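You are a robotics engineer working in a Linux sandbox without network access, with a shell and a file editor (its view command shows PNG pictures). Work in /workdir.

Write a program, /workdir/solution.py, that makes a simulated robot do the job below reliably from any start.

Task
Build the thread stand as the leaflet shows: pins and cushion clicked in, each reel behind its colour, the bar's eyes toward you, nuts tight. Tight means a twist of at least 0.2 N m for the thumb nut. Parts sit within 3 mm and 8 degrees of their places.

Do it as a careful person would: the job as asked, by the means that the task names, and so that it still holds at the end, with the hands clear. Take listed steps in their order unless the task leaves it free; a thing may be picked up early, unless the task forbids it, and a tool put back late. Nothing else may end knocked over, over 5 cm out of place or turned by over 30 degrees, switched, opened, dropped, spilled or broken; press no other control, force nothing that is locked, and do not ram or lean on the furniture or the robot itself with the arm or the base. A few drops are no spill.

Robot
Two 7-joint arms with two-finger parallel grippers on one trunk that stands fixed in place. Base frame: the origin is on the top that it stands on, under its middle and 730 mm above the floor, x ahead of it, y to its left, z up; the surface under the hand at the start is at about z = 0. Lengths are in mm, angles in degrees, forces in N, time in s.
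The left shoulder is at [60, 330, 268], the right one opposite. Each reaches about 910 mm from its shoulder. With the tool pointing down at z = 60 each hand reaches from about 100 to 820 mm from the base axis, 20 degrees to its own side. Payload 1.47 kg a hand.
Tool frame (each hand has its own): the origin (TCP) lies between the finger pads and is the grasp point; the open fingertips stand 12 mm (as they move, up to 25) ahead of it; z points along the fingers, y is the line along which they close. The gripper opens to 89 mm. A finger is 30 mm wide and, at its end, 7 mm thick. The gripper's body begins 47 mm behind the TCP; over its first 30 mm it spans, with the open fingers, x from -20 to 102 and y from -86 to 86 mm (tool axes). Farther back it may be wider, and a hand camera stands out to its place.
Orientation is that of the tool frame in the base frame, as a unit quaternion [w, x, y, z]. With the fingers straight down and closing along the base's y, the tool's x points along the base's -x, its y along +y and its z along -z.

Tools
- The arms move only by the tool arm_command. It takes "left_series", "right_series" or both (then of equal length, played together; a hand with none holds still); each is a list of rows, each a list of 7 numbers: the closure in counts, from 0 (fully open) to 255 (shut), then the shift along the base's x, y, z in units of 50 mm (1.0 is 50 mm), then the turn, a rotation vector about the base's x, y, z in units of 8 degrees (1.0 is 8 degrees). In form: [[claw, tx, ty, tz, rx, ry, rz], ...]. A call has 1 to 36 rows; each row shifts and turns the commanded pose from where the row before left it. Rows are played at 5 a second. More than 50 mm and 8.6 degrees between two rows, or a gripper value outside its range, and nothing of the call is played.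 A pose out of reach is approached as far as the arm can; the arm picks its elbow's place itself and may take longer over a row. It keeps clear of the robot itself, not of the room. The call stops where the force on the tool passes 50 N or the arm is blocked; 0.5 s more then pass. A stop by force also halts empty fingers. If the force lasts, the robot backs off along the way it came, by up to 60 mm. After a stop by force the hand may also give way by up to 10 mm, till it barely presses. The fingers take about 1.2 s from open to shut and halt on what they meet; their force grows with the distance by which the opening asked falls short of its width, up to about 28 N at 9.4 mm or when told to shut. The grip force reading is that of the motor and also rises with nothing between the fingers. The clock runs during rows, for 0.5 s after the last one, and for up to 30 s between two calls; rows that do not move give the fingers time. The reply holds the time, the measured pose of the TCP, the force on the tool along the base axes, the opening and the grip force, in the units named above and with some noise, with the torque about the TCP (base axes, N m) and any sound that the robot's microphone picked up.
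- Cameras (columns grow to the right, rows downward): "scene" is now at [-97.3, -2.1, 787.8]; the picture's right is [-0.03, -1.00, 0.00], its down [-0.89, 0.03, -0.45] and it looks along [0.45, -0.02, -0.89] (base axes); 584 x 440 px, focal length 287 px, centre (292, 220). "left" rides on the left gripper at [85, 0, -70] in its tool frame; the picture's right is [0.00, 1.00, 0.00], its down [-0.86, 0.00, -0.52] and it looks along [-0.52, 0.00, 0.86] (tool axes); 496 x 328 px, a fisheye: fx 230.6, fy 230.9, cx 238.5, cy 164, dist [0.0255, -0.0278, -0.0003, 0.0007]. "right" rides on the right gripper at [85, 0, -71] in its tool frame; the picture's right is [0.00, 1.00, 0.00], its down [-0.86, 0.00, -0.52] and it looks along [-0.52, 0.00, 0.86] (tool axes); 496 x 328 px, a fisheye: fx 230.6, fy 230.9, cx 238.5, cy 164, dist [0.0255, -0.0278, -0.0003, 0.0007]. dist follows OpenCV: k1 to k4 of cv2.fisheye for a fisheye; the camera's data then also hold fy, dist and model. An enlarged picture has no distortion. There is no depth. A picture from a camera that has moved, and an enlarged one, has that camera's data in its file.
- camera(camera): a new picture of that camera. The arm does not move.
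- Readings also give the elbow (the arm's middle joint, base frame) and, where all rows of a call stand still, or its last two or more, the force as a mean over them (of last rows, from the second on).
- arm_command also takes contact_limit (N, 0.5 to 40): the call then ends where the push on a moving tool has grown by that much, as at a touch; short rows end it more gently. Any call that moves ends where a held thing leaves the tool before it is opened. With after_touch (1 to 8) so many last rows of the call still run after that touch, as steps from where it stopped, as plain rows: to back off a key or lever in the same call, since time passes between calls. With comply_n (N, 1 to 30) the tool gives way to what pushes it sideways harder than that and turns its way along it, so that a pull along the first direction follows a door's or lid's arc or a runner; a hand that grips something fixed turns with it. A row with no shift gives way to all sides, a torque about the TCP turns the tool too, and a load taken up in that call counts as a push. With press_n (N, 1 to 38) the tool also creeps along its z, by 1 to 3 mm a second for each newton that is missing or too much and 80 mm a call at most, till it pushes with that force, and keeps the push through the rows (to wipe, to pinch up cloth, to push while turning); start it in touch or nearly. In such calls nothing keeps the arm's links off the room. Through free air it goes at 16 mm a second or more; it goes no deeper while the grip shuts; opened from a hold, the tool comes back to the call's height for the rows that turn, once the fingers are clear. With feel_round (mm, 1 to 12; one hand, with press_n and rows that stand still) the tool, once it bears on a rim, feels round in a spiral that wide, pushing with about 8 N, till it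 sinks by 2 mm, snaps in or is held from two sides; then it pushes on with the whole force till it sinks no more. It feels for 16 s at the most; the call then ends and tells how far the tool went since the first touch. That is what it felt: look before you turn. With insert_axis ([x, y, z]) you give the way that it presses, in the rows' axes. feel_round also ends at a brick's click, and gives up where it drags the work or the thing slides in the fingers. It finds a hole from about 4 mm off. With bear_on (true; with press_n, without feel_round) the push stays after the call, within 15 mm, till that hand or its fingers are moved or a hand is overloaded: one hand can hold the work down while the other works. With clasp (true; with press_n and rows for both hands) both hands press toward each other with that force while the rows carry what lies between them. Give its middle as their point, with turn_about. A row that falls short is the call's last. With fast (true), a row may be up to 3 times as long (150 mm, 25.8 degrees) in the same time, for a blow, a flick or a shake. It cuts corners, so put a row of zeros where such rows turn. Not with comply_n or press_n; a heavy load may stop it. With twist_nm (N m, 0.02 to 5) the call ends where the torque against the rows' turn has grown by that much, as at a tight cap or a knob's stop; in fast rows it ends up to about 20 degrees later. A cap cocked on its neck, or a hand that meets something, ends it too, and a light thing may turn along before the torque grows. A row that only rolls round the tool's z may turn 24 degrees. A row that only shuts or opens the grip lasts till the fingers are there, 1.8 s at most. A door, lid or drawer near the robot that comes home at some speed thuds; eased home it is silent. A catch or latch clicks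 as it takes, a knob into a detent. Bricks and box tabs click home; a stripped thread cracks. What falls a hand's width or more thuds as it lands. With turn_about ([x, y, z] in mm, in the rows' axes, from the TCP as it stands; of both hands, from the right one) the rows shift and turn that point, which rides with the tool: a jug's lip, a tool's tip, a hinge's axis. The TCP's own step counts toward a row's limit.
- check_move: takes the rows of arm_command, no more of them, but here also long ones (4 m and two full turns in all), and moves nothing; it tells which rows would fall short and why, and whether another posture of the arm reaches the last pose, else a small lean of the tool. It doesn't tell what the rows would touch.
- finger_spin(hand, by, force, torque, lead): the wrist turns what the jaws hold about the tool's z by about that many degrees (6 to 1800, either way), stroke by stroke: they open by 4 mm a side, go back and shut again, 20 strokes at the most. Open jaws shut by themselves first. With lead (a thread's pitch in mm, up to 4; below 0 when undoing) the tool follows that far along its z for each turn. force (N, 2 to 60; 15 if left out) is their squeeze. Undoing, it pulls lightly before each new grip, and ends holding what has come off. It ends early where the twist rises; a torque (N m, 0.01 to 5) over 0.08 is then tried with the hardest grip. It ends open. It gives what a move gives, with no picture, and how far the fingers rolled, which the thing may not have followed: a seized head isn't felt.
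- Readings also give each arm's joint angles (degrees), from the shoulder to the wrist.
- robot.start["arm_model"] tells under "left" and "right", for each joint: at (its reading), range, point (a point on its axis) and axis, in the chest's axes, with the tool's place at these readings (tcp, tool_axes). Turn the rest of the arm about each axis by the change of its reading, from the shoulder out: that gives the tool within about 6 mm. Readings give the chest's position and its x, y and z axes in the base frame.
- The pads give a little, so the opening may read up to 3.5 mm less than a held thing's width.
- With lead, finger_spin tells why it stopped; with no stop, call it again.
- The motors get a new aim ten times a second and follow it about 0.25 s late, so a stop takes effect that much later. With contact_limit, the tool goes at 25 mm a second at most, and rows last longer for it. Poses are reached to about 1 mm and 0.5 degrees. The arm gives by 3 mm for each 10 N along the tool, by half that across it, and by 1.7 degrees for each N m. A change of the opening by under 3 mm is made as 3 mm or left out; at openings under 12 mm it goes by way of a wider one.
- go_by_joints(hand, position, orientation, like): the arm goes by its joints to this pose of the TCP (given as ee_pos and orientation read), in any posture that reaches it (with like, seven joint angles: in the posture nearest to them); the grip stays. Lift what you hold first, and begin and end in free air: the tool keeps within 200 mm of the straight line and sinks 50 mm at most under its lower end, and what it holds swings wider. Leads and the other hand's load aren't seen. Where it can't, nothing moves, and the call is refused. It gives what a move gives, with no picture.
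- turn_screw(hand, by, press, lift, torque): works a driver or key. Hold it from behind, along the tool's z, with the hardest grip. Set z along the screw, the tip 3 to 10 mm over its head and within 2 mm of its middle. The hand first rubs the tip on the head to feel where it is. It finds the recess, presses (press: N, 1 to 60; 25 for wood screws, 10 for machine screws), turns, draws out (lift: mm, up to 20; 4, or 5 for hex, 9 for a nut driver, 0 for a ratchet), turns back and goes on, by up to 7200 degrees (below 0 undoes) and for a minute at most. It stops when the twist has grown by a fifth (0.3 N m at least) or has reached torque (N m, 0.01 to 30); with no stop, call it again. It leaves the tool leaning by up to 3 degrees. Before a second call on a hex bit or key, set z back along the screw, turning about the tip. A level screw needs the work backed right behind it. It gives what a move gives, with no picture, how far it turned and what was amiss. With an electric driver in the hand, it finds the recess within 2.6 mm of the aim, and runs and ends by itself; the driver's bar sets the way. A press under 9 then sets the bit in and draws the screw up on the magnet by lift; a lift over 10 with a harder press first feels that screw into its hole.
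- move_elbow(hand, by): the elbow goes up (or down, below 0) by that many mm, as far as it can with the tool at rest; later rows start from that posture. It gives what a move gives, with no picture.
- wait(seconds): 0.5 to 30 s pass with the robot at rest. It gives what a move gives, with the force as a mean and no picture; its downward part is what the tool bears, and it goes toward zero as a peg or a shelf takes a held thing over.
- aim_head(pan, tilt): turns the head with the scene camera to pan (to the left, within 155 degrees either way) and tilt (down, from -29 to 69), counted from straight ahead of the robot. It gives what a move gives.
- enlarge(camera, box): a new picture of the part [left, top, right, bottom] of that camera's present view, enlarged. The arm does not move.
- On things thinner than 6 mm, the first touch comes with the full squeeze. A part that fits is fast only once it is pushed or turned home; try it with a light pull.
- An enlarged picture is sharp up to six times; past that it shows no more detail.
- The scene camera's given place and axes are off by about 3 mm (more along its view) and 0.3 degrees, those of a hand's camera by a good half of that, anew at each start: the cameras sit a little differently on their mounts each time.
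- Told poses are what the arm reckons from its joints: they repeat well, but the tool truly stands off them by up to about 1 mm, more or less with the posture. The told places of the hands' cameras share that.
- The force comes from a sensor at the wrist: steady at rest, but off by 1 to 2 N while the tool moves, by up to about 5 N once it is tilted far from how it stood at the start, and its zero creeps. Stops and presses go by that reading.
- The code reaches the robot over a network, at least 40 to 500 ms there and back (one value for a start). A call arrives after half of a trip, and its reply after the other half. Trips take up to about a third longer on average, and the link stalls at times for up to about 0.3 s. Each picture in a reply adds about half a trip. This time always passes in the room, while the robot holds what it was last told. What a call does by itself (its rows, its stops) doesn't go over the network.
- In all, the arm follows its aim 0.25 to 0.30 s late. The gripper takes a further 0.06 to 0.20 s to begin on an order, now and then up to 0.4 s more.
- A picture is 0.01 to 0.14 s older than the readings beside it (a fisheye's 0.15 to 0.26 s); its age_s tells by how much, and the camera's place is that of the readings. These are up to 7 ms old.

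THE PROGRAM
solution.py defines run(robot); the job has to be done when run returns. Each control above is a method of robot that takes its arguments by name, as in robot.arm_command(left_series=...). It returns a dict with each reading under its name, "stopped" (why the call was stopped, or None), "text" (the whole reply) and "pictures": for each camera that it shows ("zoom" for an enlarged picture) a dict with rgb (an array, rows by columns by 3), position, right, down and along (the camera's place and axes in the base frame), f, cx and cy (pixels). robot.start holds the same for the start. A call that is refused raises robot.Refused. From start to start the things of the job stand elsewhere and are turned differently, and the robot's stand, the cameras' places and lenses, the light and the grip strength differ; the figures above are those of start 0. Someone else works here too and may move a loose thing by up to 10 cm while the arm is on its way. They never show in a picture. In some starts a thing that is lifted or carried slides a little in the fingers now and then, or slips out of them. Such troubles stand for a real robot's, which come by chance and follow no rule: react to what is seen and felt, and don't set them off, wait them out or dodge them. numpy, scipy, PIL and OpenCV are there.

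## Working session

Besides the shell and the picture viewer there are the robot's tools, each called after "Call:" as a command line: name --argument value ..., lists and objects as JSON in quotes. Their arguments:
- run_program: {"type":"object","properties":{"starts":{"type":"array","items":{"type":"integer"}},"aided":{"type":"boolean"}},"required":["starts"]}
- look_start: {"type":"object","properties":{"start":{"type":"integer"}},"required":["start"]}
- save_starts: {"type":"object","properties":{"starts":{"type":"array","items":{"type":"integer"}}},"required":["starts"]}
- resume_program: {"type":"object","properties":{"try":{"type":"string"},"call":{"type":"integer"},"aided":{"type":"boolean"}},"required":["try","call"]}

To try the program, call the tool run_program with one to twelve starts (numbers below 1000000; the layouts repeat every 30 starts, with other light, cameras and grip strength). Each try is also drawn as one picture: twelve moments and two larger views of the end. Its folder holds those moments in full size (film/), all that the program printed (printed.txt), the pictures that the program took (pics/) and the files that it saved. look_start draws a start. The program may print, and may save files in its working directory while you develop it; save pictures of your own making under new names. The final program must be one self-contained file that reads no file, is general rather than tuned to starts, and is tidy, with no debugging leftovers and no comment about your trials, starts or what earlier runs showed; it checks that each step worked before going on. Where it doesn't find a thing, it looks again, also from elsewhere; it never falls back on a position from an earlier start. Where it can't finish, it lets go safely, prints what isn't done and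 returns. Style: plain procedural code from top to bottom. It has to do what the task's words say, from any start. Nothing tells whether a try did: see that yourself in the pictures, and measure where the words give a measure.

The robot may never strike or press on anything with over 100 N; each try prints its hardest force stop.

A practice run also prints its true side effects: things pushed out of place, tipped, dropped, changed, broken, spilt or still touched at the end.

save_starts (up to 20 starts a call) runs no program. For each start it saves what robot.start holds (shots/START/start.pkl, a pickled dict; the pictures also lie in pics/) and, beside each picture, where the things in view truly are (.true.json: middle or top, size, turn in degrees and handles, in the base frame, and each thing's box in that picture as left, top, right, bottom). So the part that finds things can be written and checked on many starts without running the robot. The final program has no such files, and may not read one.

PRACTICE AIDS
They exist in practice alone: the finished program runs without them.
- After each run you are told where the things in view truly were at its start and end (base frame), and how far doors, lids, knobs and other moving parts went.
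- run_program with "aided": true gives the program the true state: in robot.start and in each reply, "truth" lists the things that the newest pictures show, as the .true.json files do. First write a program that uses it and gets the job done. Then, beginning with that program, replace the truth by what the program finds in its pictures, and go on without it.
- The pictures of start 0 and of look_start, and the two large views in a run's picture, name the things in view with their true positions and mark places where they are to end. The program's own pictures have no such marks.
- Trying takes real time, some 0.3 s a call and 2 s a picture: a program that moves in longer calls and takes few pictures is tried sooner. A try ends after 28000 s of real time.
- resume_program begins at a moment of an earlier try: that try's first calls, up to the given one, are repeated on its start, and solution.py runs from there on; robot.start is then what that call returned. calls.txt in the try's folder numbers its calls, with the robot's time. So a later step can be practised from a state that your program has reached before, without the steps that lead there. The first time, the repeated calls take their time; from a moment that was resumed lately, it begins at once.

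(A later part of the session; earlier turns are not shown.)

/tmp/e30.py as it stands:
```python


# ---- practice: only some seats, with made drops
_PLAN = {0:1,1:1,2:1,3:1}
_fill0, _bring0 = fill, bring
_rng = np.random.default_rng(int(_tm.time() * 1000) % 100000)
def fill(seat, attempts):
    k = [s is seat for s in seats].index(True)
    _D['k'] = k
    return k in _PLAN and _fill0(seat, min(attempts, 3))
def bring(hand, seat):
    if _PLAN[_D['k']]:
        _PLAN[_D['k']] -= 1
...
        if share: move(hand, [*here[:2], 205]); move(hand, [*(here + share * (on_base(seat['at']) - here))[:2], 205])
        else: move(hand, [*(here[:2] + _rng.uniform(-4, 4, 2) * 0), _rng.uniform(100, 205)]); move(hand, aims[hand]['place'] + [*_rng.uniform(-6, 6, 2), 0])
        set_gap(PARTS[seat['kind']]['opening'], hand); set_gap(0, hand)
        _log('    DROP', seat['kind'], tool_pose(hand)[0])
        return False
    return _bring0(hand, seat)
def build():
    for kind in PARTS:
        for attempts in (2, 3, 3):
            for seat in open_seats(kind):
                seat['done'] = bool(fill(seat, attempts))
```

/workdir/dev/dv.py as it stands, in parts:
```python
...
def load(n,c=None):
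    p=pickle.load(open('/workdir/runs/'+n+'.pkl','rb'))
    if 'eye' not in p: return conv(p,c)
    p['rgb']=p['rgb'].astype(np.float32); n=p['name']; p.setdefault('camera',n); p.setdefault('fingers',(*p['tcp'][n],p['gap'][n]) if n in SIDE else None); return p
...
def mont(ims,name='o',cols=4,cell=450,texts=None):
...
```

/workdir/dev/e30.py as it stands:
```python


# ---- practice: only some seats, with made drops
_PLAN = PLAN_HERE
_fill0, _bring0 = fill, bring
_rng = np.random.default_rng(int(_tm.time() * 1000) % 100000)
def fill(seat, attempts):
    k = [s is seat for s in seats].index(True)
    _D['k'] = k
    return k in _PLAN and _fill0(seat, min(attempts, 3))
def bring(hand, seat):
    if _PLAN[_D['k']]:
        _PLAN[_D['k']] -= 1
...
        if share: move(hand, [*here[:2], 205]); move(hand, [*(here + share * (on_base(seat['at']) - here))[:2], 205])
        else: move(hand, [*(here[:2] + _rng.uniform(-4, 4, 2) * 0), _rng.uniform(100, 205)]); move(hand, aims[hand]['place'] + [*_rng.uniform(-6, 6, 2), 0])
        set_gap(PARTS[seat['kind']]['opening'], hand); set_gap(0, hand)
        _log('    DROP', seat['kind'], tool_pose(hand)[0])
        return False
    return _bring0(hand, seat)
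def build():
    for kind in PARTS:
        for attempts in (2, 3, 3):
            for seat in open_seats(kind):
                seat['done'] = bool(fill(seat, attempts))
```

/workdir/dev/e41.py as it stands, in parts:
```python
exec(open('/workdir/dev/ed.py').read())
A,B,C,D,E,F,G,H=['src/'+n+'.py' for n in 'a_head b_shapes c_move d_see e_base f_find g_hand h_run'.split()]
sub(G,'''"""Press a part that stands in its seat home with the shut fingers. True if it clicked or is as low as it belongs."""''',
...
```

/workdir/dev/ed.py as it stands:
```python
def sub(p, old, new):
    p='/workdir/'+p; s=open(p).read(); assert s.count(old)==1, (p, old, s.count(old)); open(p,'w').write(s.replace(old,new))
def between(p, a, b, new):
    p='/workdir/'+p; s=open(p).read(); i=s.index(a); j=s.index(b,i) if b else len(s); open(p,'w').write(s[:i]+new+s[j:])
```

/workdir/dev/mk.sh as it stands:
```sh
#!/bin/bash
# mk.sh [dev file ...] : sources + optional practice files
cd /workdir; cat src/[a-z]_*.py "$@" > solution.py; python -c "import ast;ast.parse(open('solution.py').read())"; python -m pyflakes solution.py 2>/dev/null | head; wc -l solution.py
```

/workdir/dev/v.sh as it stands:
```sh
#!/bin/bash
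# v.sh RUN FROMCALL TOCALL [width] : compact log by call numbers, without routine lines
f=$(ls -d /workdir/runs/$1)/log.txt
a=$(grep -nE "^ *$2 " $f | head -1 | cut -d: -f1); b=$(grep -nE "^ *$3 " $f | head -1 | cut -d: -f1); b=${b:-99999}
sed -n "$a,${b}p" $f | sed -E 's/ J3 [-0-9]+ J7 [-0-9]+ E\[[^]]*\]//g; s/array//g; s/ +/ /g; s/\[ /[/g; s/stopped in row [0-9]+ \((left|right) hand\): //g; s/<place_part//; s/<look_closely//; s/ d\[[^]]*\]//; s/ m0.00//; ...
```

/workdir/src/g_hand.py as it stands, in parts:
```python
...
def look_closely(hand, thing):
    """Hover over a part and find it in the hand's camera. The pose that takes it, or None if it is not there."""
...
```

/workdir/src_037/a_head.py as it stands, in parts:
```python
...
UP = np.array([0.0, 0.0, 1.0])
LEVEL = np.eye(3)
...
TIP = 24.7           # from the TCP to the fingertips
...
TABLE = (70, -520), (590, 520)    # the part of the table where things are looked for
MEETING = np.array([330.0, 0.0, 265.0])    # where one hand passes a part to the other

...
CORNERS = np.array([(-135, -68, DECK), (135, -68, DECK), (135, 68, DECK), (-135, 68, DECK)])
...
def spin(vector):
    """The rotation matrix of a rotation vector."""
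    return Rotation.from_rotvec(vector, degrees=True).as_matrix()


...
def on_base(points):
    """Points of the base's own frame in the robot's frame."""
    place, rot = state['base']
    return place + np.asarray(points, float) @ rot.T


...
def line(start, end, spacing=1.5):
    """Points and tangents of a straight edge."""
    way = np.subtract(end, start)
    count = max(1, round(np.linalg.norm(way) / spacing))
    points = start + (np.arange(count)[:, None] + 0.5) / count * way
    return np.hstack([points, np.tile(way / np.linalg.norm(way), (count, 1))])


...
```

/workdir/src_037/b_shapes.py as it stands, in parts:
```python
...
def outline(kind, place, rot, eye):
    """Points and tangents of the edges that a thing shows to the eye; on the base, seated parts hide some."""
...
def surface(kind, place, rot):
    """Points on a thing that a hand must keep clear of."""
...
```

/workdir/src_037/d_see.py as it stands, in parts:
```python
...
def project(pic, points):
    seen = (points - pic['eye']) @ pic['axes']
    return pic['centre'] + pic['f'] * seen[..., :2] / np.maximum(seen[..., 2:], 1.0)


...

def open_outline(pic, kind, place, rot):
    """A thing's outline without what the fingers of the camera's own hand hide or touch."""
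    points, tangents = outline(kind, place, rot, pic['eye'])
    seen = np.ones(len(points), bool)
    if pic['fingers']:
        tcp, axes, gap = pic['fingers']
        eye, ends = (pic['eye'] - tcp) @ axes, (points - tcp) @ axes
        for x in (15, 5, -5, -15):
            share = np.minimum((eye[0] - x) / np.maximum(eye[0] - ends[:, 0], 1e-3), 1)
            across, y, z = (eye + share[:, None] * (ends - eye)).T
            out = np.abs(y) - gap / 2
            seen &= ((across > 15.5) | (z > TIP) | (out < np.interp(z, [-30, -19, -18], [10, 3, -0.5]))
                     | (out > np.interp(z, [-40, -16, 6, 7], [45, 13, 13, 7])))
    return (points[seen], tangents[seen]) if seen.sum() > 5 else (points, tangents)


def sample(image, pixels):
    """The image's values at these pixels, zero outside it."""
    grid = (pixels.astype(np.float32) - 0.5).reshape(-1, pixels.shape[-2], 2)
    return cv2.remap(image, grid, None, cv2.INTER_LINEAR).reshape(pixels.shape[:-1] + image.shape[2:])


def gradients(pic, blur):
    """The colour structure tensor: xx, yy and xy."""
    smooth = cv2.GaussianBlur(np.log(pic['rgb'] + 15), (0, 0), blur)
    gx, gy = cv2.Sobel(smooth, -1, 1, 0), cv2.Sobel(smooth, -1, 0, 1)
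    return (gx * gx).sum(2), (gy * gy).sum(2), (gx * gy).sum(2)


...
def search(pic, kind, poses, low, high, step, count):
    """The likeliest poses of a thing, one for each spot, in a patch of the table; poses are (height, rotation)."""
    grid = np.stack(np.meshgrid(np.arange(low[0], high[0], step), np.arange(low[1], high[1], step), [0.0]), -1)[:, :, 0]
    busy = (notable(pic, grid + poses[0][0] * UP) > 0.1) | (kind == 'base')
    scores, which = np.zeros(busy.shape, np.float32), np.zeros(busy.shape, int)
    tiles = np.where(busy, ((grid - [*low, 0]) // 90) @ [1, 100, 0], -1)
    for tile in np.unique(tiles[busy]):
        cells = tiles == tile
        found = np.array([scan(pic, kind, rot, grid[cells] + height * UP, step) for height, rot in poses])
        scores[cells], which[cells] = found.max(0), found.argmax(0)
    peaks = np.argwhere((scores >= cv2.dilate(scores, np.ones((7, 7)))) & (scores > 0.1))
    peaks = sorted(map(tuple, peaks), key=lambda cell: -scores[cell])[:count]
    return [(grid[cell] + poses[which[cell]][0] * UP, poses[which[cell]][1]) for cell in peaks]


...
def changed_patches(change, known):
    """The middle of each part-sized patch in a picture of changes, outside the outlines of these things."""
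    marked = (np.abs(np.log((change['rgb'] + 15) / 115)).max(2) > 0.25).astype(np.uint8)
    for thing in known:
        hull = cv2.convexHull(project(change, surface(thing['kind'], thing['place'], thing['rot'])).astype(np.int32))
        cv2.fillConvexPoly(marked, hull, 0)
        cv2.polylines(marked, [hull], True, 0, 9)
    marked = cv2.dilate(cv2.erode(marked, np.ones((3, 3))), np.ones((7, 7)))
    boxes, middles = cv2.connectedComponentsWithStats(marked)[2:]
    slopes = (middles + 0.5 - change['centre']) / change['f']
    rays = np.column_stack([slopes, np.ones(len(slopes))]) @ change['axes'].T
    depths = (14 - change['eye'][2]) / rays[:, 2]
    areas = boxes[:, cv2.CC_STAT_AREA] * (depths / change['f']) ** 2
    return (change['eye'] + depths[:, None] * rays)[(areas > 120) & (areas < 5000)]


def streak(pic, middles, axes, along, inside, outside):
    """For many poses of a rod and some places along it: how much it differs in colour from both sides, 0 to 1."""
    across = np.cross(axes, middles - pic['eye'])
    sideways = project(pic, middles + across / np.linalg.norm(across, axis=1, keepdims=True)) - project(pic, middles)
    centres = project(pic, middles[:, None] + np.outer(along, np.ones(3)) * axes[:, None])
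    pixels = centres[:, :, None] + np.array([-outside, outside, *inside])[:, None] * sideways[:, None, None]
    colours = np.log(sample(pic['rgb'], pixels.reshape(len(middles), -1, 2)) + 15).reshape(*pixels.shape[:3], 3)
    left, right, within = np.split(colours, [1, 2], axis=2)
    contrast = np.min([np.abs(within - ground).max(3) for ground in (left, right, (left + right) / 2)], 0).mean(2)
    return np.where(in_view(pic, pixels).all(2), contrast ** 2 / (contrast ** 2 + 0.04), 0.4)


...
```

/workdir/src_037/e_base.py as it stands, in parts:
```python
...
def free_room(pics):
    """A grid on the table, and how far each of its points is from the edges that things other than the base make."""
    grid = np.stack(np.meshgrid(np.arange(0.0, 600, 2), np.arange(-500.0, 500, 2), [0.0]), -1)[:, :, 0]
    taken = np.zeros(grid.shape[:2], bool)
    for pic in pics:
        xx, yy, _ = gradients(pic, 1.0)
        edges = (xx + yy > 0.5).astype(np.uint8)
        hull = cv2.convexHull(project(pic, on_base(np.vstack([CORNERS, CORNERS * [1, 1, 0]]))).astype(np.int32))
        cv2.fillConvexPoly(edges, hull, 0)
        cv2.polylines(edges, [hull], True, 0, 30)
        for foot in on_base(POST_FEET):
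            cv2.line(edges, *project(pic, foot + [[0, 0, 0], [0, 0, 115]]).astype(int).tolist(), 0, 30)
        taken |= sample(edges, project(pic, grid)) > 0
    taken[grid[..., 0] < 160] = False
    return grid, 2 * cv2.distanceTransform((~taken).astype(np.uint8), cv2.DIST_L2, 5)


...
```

View /workdir/pics/o.png

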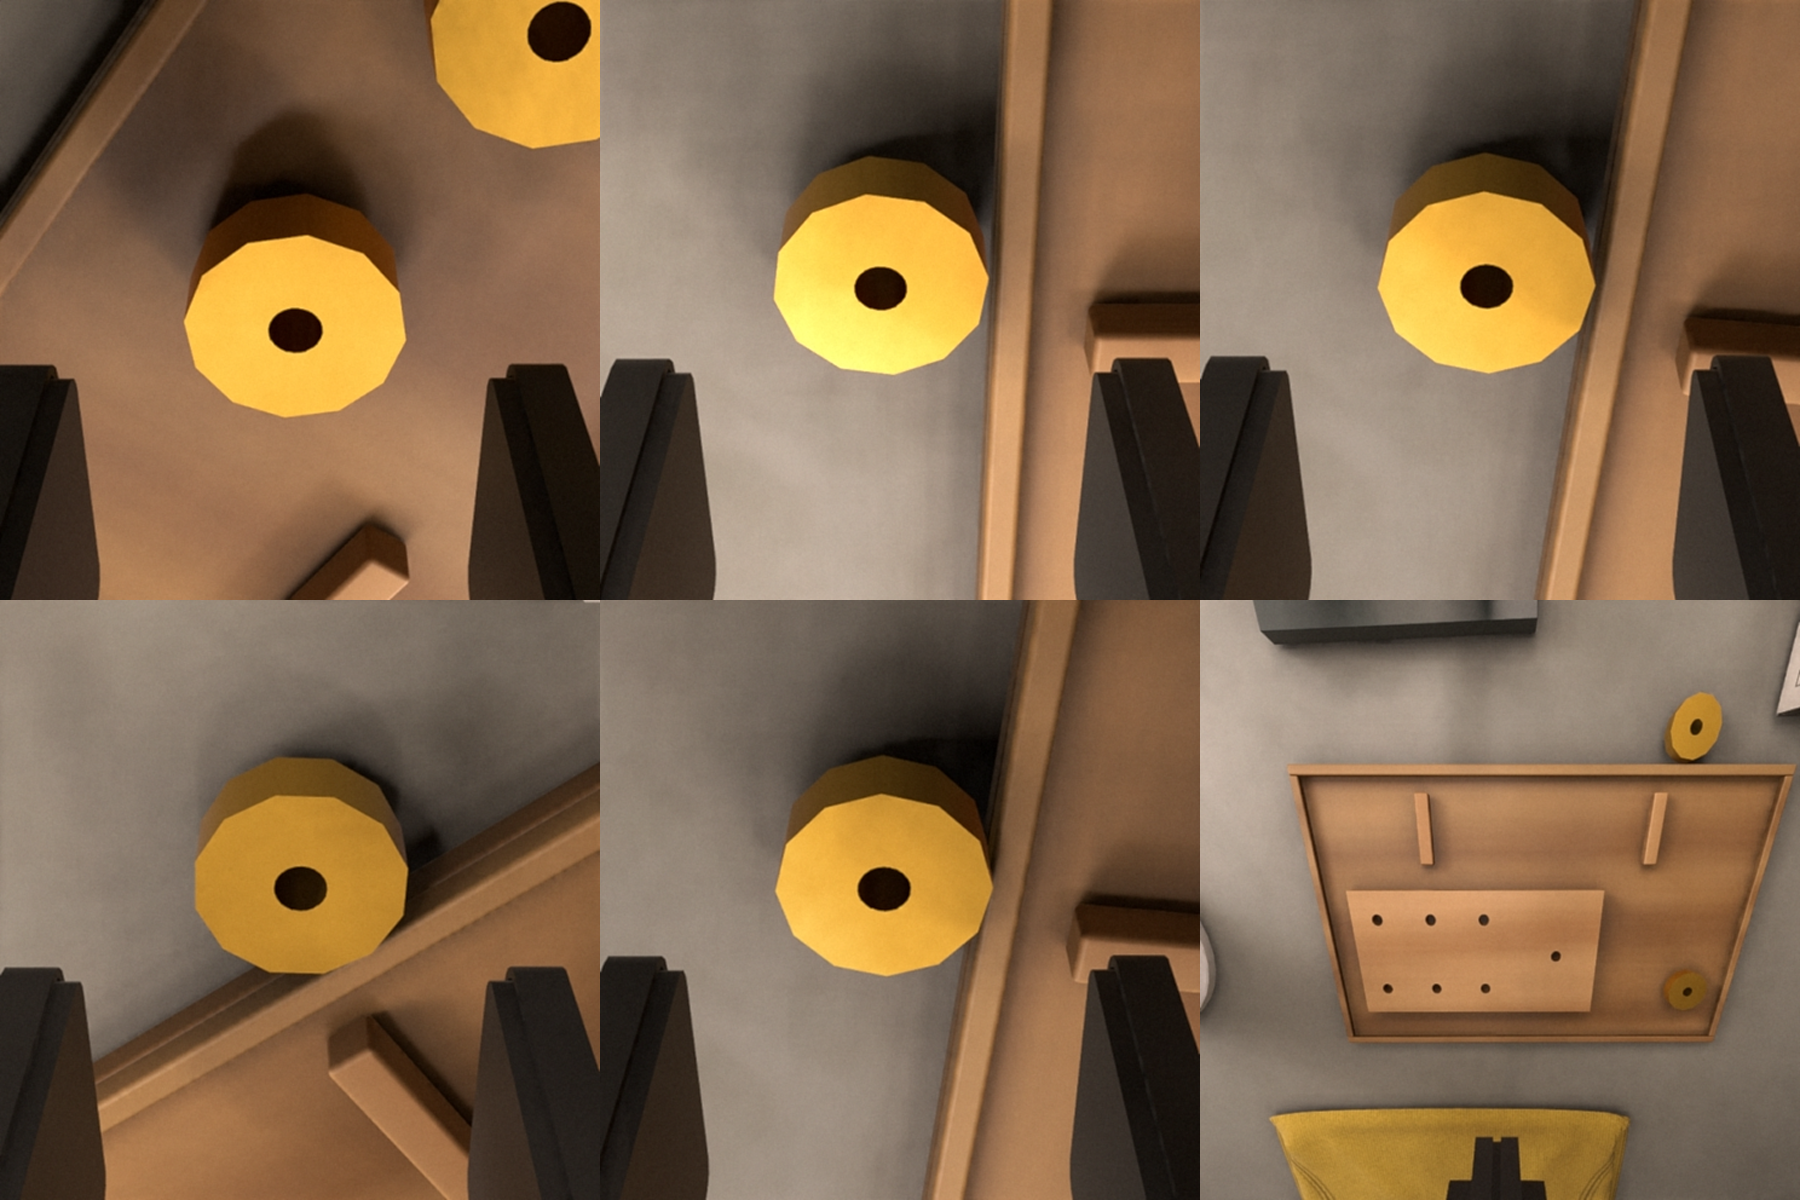

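```bash
cd /workdir; ls runs | sed 's/_start.*//' | uniq -c | tr '\n' ' '; echo; for d in runs/*; do if [ -f $d/log.txt ] && ! grep -q "DROP" $d/log.txt; then n=$(grep -nE "held thing left|thud" $d/log.txt | head -3 | cut -c1-120); [ -n "$n" ] && { echo "$d"; echo "$n"; l=$(echo "$n" | head -1 | cut -d: -f1); tail -n +$l $d/log.txt | grep -m1 "=== fill"; }; fi; done 2>/dev/null | head -80; grep -lE "thud|left the tool" runs/036*/calls.txt
```

```text
      1 002       1 004       1 005       1 006       1 007       1 008       1 009       3 010       1 011       8 012       1 013       6 014       1 015       1 016       1 017       2 018       4 019       8 020       1 021       8 022       8 023       3 024       1 025       6 026       1 027       1 028       4 029       8 030       1 031       1 032       1 033       4 034       4 035       6 036      12 037 
runs/019_start0
921:559 1219.0 arm set_gap<put_back<place_part | r [287.3 -54.8 205.4] d[ 0.2 -0.2  0.4] y-90 g30.8 F[ 0.6 -0.2  0.3] J3
=== fill False thimble [45. 42. 27.] call 634
runs/019_start16
133: 82  139.1 arm set_gap<put_back<place_part | r [ 301.1 -264.8  204.8] d[-0.1  0.  -0.2] y-144 g16.8 F[-0.4  0.1 -0.3
185:104  186.8 arm set_gap<put_back<place_part | r [ 300.  -265.3  204.6] d[-0.4 -0.4 -0.4] y-162 g16.8 F[-0.2 -0.3 -0.3
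=== fill True pin [-107.5  -30.    42. ] call 189
runs/019_start22
304:168  378.0 arm set_gap<put_back<place_part | r [ 299.1 -265.9  205.5] d[-0.1 -0.4  0.5] y-180 g16.8 F[ 0.4 -0.2 -0.3
=== fill True pin [-64.5 -30.   42. ] call 195
runs/020_start7
17: 16   39.8 arm slide_base<face_base<prepare_base | l [341.8 105.4  92.3] d[-44.5  61.2   0.3] y125 g0.0 F[-0.1  0.4 -
33: 31   69.2 arm slide_base<face_base<prepare_base | l [374.9  58.4  92. ] d[-11.5  56.2  -0. ] y96 g0.0 F[ 0.1  0.1 -0
runs/023_start12
551:407  808.9 go_ travel<stand_up | r [149.4 124.2 205. ] d[-301.3  415.1    0. ] y-101 g0.0 F[-0.2  0.4 -1.2] J3 3 J7 
=== fill False thimble [45. 42. 27.] call 511
runs/023_start16
372:268  434.8 arm rise<travel | l [314.8 222.7 205.4] d[ 0.2 -0.5  0.4] y168 g0.0 F[-0.1 -0.6  0.4] J3 13 J7 2 E[-89 33
672:489  862.9 arm rise<travel | r [ 404.5 -216.1  204.9] d[-0.3 -0.1 -0.1] y180 g0.0 F[-0.6 -0.2 -0.8] J3 2 J7 18 E[  1
=== fill True reel [ 21.5 -30.   42. ] call 392
runs/037_start226
468:344  737.4 go_ travel<bring<place_part | r [ 399.3 -267.   204.4] d[  7.4 124.2  -0.6] y-178.3 g0.0 F[ 0.  -0.6  0. 
=== fill False thimble [45. 42. 27.] call 368
runs/037_start234
615:457  938.1 go_ travel<bring<place_part | r [418.3 -63.8 206.8] d[-46.9 250.1   1.8] y-171.5 g0.0 F[-6.   7.9 -0.3] J
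=== fill False nut [-115.   42.  125.] call 485
runs/037_start235
375:275  550.0 arm rise<travel | l [314.9 223.1 204.7] d[ 0.2 -0.1 -0.3] y168.3 g0.0 F[-0.2  0.1  0. ] J3 13 J7 3 E[-90 
=== fill True reel [ 21.5 -30.   42. ] call 314
```

```bash
cd /workdir; dev/v.sh 037_start226 330 410 200; echo; dev/v.sh 037_start235 265 314 200
```

```text
 part_in True reel [206.7 -105.3 42.7] tilt 0.0 yaw -91.4 sc 0.82 d [0.1 -0.4 1.1] T (([207, -106, 43]), -66.0, 1)
=== fill True reel [107.5 -30. 42. ] call 330
 near thimble [391.9 -391.2 10.2] sc 0.72 [0.06, 0.16] was [392.1 -388.5 13. ] 0.78 tilt 0 T (([392, -391, 11]), 108.0, 0)
337 arm take | r [391.8 -390.3 55.3] y161.9 g28.0 F[0.3 0.4 0.1] 
340 arm take | r [391.6 -391.3 33.1] y162.1 g28.0 F[0.1 0.4 -0.1] 
342 arm lift | r [392.3 -391.2 47.2] y162.1 g17.9 F[0.1 0.1 -0.3] 
344 go_ travel<bring | r [399.3 -267. 204.4] y-178.3 g0.0 F[0. -0.6 0. ] stopped (right hand): the held thing left the tool ['heard: thud']
 held False thimble off [0.2 -0. 23. ] tilt 0.0 lean -0.2 sc 0.18 Toff [-3.3 54.2 175. ] Ttilt 0
 SEEN thimble [([409.0, -328.0, 13.0], 0, np.float64(0.67))] T [([397.0, -323.0, 30.0], 133.0, 0)]
 part_in False thimble [279.7 -44. 35. ] tilt 0.0 yaw -91.1 sc 0.05 d [-0.1 -0.4 8. ] T (([397, -323, 30]), 133.0, 0)
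 near thimble [397.5 -313.1 14.5] sc 0.22 [0.21, 0.4] was [409.3 -328.5 13. ] 0.72 tilt 0 T (([397, -323, 30]), 133.0, 0)
 pick False thimble
=== fill False thimble [45. 42. 27] call 368
 SEEN thimble [([410.0, -329.0, 13.0], 0, np.float64(0.67))] T [([397.0, -323.0, 30.0], 133.0, 0)]
 part_in False thimble [279.9 -43.1 35.3] tilt 0.0 yaw -91.1 sc 0.04 d [0.2 0.5 8.2] T (([397, -323, 30]), 133.0, 0)
 near thimble [396.8 -323.3 30.1] sc 0.62 [0.19, 0.38] was [409.5 -328.6 13. ] 0.72 tilt 0 T (([397, -323, 30]), 133.0, 0)
 near thimble [397. -322.6 29.1] tilt 1.1 yaw 51.6 sc 0.68 [0.14, 0.31] was [396.8 -323.3 30.1] 0.72 tilt 0 T (([397, -323, 30]), 133.0, 0)
397 arm take | r [397. -322.4 75.1] y60.1 g28.0 F[0.4 0.2 0. ] 
398 arm take | r [397. -322.3 52.3] y60.1 g28.0 F[0.3 0.1 0.1] 
400 arm lift | r [396.5 -322.8 66.4] y60.1 g17.6 F[0.3 0.2 -0.2] 
 base_in base [238.8 2. -0. ] tilt 0.0 yaw -91.2 sc 0.75 T [(([239, 2, 64]), -91.0, 0)]
 held True thimble off [0.2 0. 23.1] tilt -0.9 lean -1.0 sc 0.86 Toff [-0.1 0.6 22.5] Ttilt 1
406 arm lower | r [279.9 -44.1 68.3] y-138.1 g17.6 F[0.1 0.4 -0.1] 
407 arm lower | r [280.4 -43.6 49.4] y-138.1 g17.6 F[0.3 0.2 0.5] touch 
 insert True thimble short -0.7 click False

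 part_in True reel [209.9 25.5 42.3] tilt 0.0 yaw -91.4 sc 0.85 d [-0.2 0. 0.7] T (([210, 25, 43]), -65.0, 0)
=== fill True reel [-21.5 -30. 42. ] call 265
 near reel [314.7 223.2 29.1] sc 0.87 [-0.33, 0.33] was [315.6 223.4 29. ] 0.81 tilt 0 T (([315, 223, 30]), 0.0, 0)
271 arm take | l [314.5 223. 88.1] y168.2 g42.8 F[-0.1 0.1 0.3] 
272 arm take | l [314.8 223. 49.4] y168.2 g42.8 F[0. 0. 0.3] 
274 arm lift | l [314.9 223. 63.4] y168.2 g28.4 F[0.1 -0.1 0.2] 
275 arm rise<travel | l [314.9 223.1 204.7] y168.3 g0.0 F[-0.2 0.1 0. ] the held thing left the tool 
 held False reel off [-0.2 -0. 20.3] tilt 0.2 lean 0.5 sc 0.09 Toff [-4.5 -10.3 174.7] Ttilt 0
 SEEN reel [([315.0, 234.0, 29.0], 0, 0.77)] T []
 part_in False reel [209.2 -17.6 50. ] tilt 0.0 yaw -91.5 sc 0.03 d [0. 0. 8] T (([210, 25, 43]), -65.0, 0)
 near reel [313.4 234.2 28.9] sc 0.85 [-0.35, 0.34] was [314.7 234.3 29. ] 0.77 tilt 0 T (([314, 234, 30]), 4.0, 0)
300 arm take | l [313.3 234.1 87.7] y167.9 g42.8 F[-0.1 0.2 0.5] 
301 arm take | l [313.4 234.1 49.1] y167.9 g42.8 F[-0.1 0.1 0.4] 
303 arm lift | l [314. 234. 62.8] y167.9 g27.5 F[0.1 0.3 0.4] 
 base_in base [240. 3.5 0.1] tilt 0.0 yaw -91.4 sc 0.81 T [(([240, 3, 64]), -91.0, 0)]
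 held True reel off [-1.9 -0.1 19.8] tilt 0.4 lean -0.1 sc 0.86 Toff [-0.8 -0.3 18.7] Ttilt 1
309 arm lower | l [210. -18.2 126.5] y90.2 g27.2 F[0. 0.2 0.4] 
311 arm lower | l [209.8 -19.7 61.7] y90.2 g27.2 F[0. 0.1 0.7] touch 
 insert True reel short -0.2 click False
```

```bash
cd /workdir; cat dev/mkp.sh; cat dev/e33.py | head -30; ls dev | tr '\n' ' '; sed -n 12,40p dev/dv.py | cut -c1-220; dev/s.sh '030*' '034*' '035*' | cut -c1-260
```

```text
#!/bin/bash
cd /workdir; sed "s/PLAN_HERE/$1/" dev/e30.py > /tmp/e30.py; dev/mk.sh dev/wrap.py dev/trace.py /tmp/e30.py


def _run0(robot):
    _restore(robot, '/workdir/runs/030_start49/state0425.pkl')
    build()
    park(*SIDE)
arm.py arm2.py cal.pkl cal0.pkl dv.py e1.py e10.py e2.py e20.py e21.py e3.py e30.py e31.py e32.py e33.py e34.py e4.py e40.py e41.py e5.py e6.py e7.py e8.py e9.py ed.py end.py ins.py l.sh lib0.py lying.pkl m1.py m2.py m3.py m4.py mk.sh mkp.sh mont.py r.sh res.py rod.py s.sh shapes.py t30.py t31.py t32.py t33.py t34.py t35.py t36.py t37.py t38.py t39.py t40.py t41.py t42.py t43.py t44.py t45.py t46.py t47.py t48.py t49.py t50.py t51.py t52.py t53.py t54.py t55.py t56.py t57.py t58.py t59.py t60.py t61.py t62.py t62b.py t63.py t64.py t65.py t66.py t67.py t68.py t69.py t70.py t71.py t72.py t73.py t74.py t75.py t76.py t77.py t78.py t79.py t80.py trace.py tune.py v.sh vt.py wrap.py x1.py def truth(pic,name): return [(np.array(t['centre'],float),t['yaw'],t['tilt']) for t in (pic['truth'] or []) if t['name']==name]
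def draw(pic,items,scale=2,crop=True):
    im=cv2.resize(pic['rgb'][:,:,::-1].astype(np.uint8),None,fx=scale,fy=scale,interpolation=cv2.INTER_CUBIC); U=[]
    for t in items:
        u=project(pic,open_outline(pic,t['kind'],t['place'],t['rot'])[0])*scale; U.append(u)
        for a in u: cv2.circle(im,(int(a[0]),int(a[1])),1 if crop else 0,(255,255,0),-1)
    if crop and U:
        U=np.vstack(U); c=(U.min(0)+U.max(0))/2; w=min((U.max(0)-U.min(0)).max()/2*1.15+8,700)
        im=cv2.getRectSubPix(im,(int(2*w),int(2*w)),(int(c[0]),int(c[1])))
    return im
def mont(ims,name='o',cols=4,cell=450,texts=None):
    out=[]
    for i,im in enumerate(ims):
        s=cell/max(im.shape[:2]); im=cv2.resize(im,None,fx=s,fy=s,interpolation=cv2.INTER_AREA if s<1 else cv2.INTER_CUBIC)
        if texts: cv2.putText(im,texts[i],(3,13),0,0.45,(0,255,255),1)
        out.append(im)
    rows=[]
    for i in range(0,len(out),cols):
        H=max(m.shape[0] for m in out[i:i+cols]); row=np.zeros((H,cols*cell,3),np.uint8)
        for j,m in enumerate(out[i:i+cols]): row[:m.shape[0],j*cell:j*cell+m.shape[1]]=m
        rows.append(row)
    cv2.imwrite('/workdir/pics/'+name+'.png',np.vstack(rows))
030_start33 pi@92 pi@113 pi@135 pi@155 pi@175 pi@196 re@216 re@237 re@258 re@278 re@301 re@322 th@361 cu@383 ba@405 nu@432 nu@456 
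030_start37 pi@120[iO] pi@140 pi@159 pi@182 pi@201 pi@221 re@242 re@262 re@283 re@304 re@326 re@349 th@407[p] cu@427 ba@448 nu@474 nu@499 
030_start44 pi@115 pi@134 pi@155 pi@176 pi@198 pi@219 re@240 re@260 re@280 re@302 re@324 re@344 th@365 cu@387 ba@408 nu@431 nu@457 
030_start47 pi@111 pi@130 pi@150 pi@171 pi@191 pi@214 re@235 re@256 re@276 re@321[p] re@342 re@361 th@384 cu@404 ba@424 nu@446 nu@473 
030_start49 pi@111 pi@132 pi@154 pi@174 pi@195 pi@218 re@240 re@260 re@280 re@301 re@322 re@342 th@404[U] cu@425 ba!FAIL@476[sHs] ba!FAIL@524 ba!FAIL@636 
030_start58 pi@110 pi@132 pi@153 pi@172 pi@195 pi@217 re@253[U] re@275 re@296 re@317 re@340 re@361 th@383 cu@404 ba@424 nu@449 nu@476 
030_start72 pi@95 pi@118 pi@139 pi@159 pi@179 pi@199 re@219 re@240 re@260 re@282 re@303 re@325 th@389[U] cu@410 ba@434 nu@487 nu@513 
030_start84 pi@97 pi@118 pi@137 pi@158 pi@179 pi@201 re@222 re@243 re@265 re@288 re@310 re@341[i] th@403[U] cu@424 ba@448 nu@473 nu@498 
034_start5 pi!FAIL@133[TDp] pi!FAIL@189[TDp] pi!FAIL@266[RpD] pi@338[p] pi@360 pi@383 
034_start16 pi@115[TD] pi@168[D] pi@221[TD] 
034_start18 pi!FAIL@111[TDp] pi!FAIL@171[pD] pi!FAIL@255[UTDp] pi@319[p] pi@365[p] pi@413[U] 
034_start35 pi!FAIL@115[TDp] pi!FAIL@173[pTD] pi@269[Du] pi@290 pi@311 
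035_start1 pi!FAIL@126[TDp] pi!FAIL@180[pTD] pi!FAIL@235[pTD] pi!FAIL@324[UDOp] pi@391[Op] pi@450[p] pi@507[p] pi!FAIL@592[pOpOp] pi!FAIL@710[OpOpVu] 
035_start5 pi@127[D] pi@206[TDU] pi!FAIL@250[pTD] pi@352[Du] pi@399[p] 
035_start46 pi!FAIL@103[Dp] pi!FAIL@158[pD] pi!FAIL@211[TDp] pi!FAIL@272[pTD] pi@341[p] pi@389[U] pi@435[p] pi!FAIL@513[TVpp] pi!FAIL@612[Tpp] 
035_start48 pi@123[TD] pi@174[TD] pi@226[D] pi!FAIL@267[TDp] pi@337[p] 
```

```bash
cd /workdir; cat dev/e30.py; cat > dev/t81.py <<'EOF'
exec(open('/workdir/dev/dv.py').read())
def blank(mask, pic, points, width):
    hull = cv2.convexHull(project(pic, points).astype(np.int32))
    cv2.fillConvexPoly(mask, hull, 0)
    cv2.polylines(mask, [hull], True, 0, width)
ims=[]
for n,place in [('037_start234/p124',[437.3,-219.8,8.4]),('037_start234/p156',[437.2,-219.6,8.3]),('037_start234/p207',[437.3,-219.8,8.2]),('037_start234/p106',[464.9,-314.6,13.9])]:
    pic=load(n); thing=dict(kind='nut',place=np.array(place),rot=LEVEL)
    xx,yy,_=gradients(pic,1.0); e=xx+yy
    print(np.percentile(e,[35,70,80,90,95,98]))
    im=pic['rgb'][:,:,::-1].astype(np.uint8).copy()
    im[e>0.03]=(255,0,0); im[e>0.1]=(0,255,0); im[e>0.3]=(0,0,255)
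    ims.append(im)
mont(ims,cols=4,cell=450)
EOF
python dev/t81.py
```

```text
# ---- practice: only some seats, with made drops
_PLAN = PLAN_HERE
_fill0, _bring0 = fill, bring
_rng = np.random.default_rng(int(_tm.time() * 1000) % 100000)
def fill(seat, attempts):
    k = [s is seat for s in seats].index(True)
    _D['k'] = k
    return k in _PLAN and _fill0(seat, min(attempts, 3))
def bring(hand, seat):
    if _PLAN[_D['k']]:
        _PLAN[_D['k']] -= 1
        here = aims[hand]['place']; share = max(0, _rng.uniform(-0.5, 0.5))
        if share: move(hand, [*here[:2], 205]); move(hand, [*(here + share * (on_base(seat['at']) - here))[:2], 205])
        else: move(hand, [*(here[:2] + _rng.uniform(-4, 4, 2) * 0), _rng.uniform(100, 205)]); move(hand, aims[hand]['place'] + [*_rng.uniform(-6, 6, 2), 0])
        set_gap(PARTS[seat['kind']]['opening'], hand); set_gap(0, hand)
        _log('    DROP', seat['kind'], tool_pose(hand)[0])
        return False
    return _bring0(hand, seat)
def build():
    for kind in PARTS:
        for attempts in (2, 3, 3):
            for seat in open_seats(kind):
                seat['done'] = bool(fill(seat, attempts))
[0.   0.02 0.05 0.27 1.4  4.21]
[0.   0.02 0.04 0.23 1.01 2.93]
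[0.   0.02 0.06 0.38 1.68 4.61]
[0.   0.02 0.05 0.31 1.71 6.35]
```

View /workdir/pics/o.png

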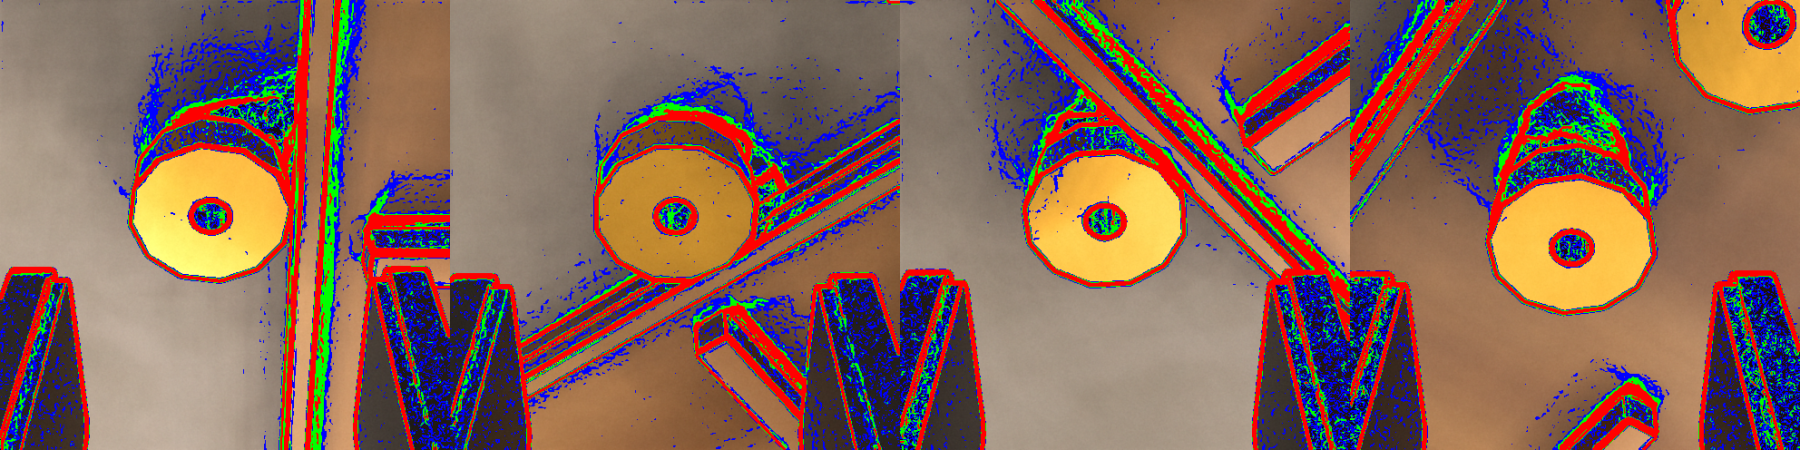

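```bash
cd /workdir; cat > dev/e42.py <<'EOF'
exec(open('/workdir/dev/ed.py').read())
A,B,C,D,E,F,G,H=['src/'+n+'.py' for n in 'a_head b_shapes c_move d_see e_base f_find g_hand h_run'.split()]
sub(A,'''MEETING = ''','''RIM = 12.0           # the height of a tray's rim
MEETING = ''')
between(D,"def open_outline","def sample",'''def past_fingers(pic, points):
    """Which of these points the fingers of the camera's own hand neither hide nor touch."""
    seen = np.ones(len(points), bool)
    if pic['fingers']:
        tcp, axes, gap = pic['fingers']
        eye, ends = (pic['eye'] - tcp) @ axes, (points - tcp) @ axes
        for x in (15, 5, -5, -15):
            share = np.minimum((eye[0] - x) / np.maximum(eye[0] - ends[:, 0], 1e-3), 1)
            across, y, z = (eye + share[:, None] * (ends - eye)).T
            out = np.abs(y) - gap / 2
            seen &= ((across > 15.5) | (z > TIP) | (out < np.interp(z, [-30, -19, -18], [10, 3, -0.5]))
                     | (out > np.interp(z, [-40, -16, 6, 7], [45, 13, 13, 7])))
    return seen


def open_outline(pic, kind, place, rot):
    """A thing's outline as far as it shows past the fingers."""
    points, tangents = outline(kind, place, rot, pic['eye'])
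    seen = past_fingers(pic, points)
    return (points[seen], tangents[seen]) if seen.sum() > 5 else (points, tangents)


def level_grid(low, high, step, height=0.0):
    return np.stack(np.meshgrid(np.arange(low[0], high[0], step), np.arange(low[1], high[1], step), [height]), -1)[:, :, 0]


def blank(mask, pic, points, width):
    """Clear a picture's mask where a thing with these points shows, and round it."""
    hull = cv2.convexHull(project(pic, points).astype(np.int32))
    cv2.fillConvexPoly(mask, hull, 0)
    cv2.polylines(mask, [hull], True, 0, width)


''')
sub(D,'''    return np.stack(np.meshgrid(np.arange(low[0], high[0], step), np.arange(low[1], high[1], step), [height]), -1)[:, :, 0]
''','''    xs, ys = (np.arange(start, end, step) for start, end in zip(low, high))
    return np.stack(np.meshgrid(xs, ys, [height]), -1)[:, :, 0]
''')
sub(D,'''    grid = np.stack(np.meshgrid(np.arange(low[0], high[0], step), np.arange(low[1], high[1], step), [0.0]), -1)[:, :, 0]
''','''    grid = level_grid(low, high, step)
''')
sub(D,'''        hull = cv2.convexHull(project(change, surface(thing['kind'], thing['place'], thing['rot'])).astype(np.int32))
        cv2.fillConvexPoly(marked, hull, 0)
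        cv2.polylines(marked, [hull], True, 0, 9)
''','''        blank(marked, change, surface(thing['kind'], thing['place'], thing['rot']), 9)
''')
sub(E,'''    grid = np.stack(np.meshgrid(np.arange(0.0, 600, 2), np.arange(-500.0, 500, 2), [0.0]), -1)[:, :, 0]
''','''    grid = level_grid((0, -500), (600, 500), 2.0)
''')
sub(E,'''        hull = cv2.convexHull(project(pic, on_base(np.vstack([CORNERS, CORNERS * [1, 1, 0]]))).astype(np.int32))
        cv2.fillConvexPoly(edges, hull, 0)
        cv2.polylines(edges, [hull], True, 0, 30)
''','''        blank(edges, pic, on_base(np.vstack([CORNERS, CORNERS * [1, 1, 0]])), 30)
''')
sub(D,'''def streak(''','''def rims_round(pic, place, known):
    """Points on the long straight edges round a place, outside the outlines of these things: the rims of trays."""
    xx, yy, _ = gradients(pic, 1.0)
    edges = (xx + yy > 0.3).astype(np.uint8)
    for thing in known:
        blank(edges, pic, surface(thing['kind'], thing['place'], thing['rot']), 12)
    grid = level_grid(place[:2] - 50, place[:2] + 50, 0.5, RIM)
    open_view = past_fingers(pic, grid.reshape(-1, 3)).reshape(grid.shape[:2]).astype(np.uint8)
    edges = sample(edges, project(pic, grid)) & cv2.erode(open_view, np.ones((11, 11)))
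    found = cv2.HoughLinesP(edges, 1, np.pi / 180, 50, minLineLength=50, maxLineGap=80)
    ends = [] if found is None else found.reshape(-1, 4)
    return np.vstack([np.zeros((0, 3))] + [line(grid[b, a], grid[d, c], 3)[:, :3] for a, b, c, d in ends])


def streak(''')
EOF
python dev/e42.py; cat > dev/t81.py <<'EOF'
exec(open('/workdir/dev/dv.py').read())
import re
ims=[];texts=[]
def cases(run):
    L=open(f'/workdir/runs/{run}/log.txt').read().split('\n')
    for i,l in enumerate(L):
        m=re.search(r'enl look_closely.* (p\d+)',l)
        if m and L[i+1].startswith('    near'):
            n=re.match(r'    near (\w+) \[([^\]]*)\] tilt ([-\d.]+) yaw ([-\d.]+) sc ([-\d.]+)',L[i+1])
            k,p,t,y,sc=n.groups(); t=float(t); y=float(y)
            if float(sc)>0.4: yield m.group(1),dict(kind=k,place=np.array(p.split(),float),rot=spin(y*UP)@spin([0,t,0]))
todo=[('037_start234',c) for c in list(cases('037_start234'))[-22:-14]]
for r in sys.argv[1:]:
    todo+=[(r,c) for c in cases(r) if c[1]['rot'][2,2]<0.9 or c[1]['kind'] in('nut','thimble')][:4]
for r,(n,thing) in todo[:32]:
    pic=load(r+'/'+n); t=time.time()
    R=rims_round(pic,thing['place'],[thing]); dt=time.time()-t
    im=pic['rgb'][:,:,::-1].astype(np.uint8).copy()
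    for a in project(pic,R) if len(R) else []: cv2.circle(im,(int(a[0]),int(a[1])),3,(0,255,0),-1)
    ims.append(im); texts.append(f'{r[2:]}/{n} {len(R)} {dt:.2f}')
mont(ims,cols=6,cell=300,texts=texts)
EOF
python dev/t81.py 035_start1 035_start46 034_start5 037_start229 037_start227 037_start230
```

```text
(no output)
```

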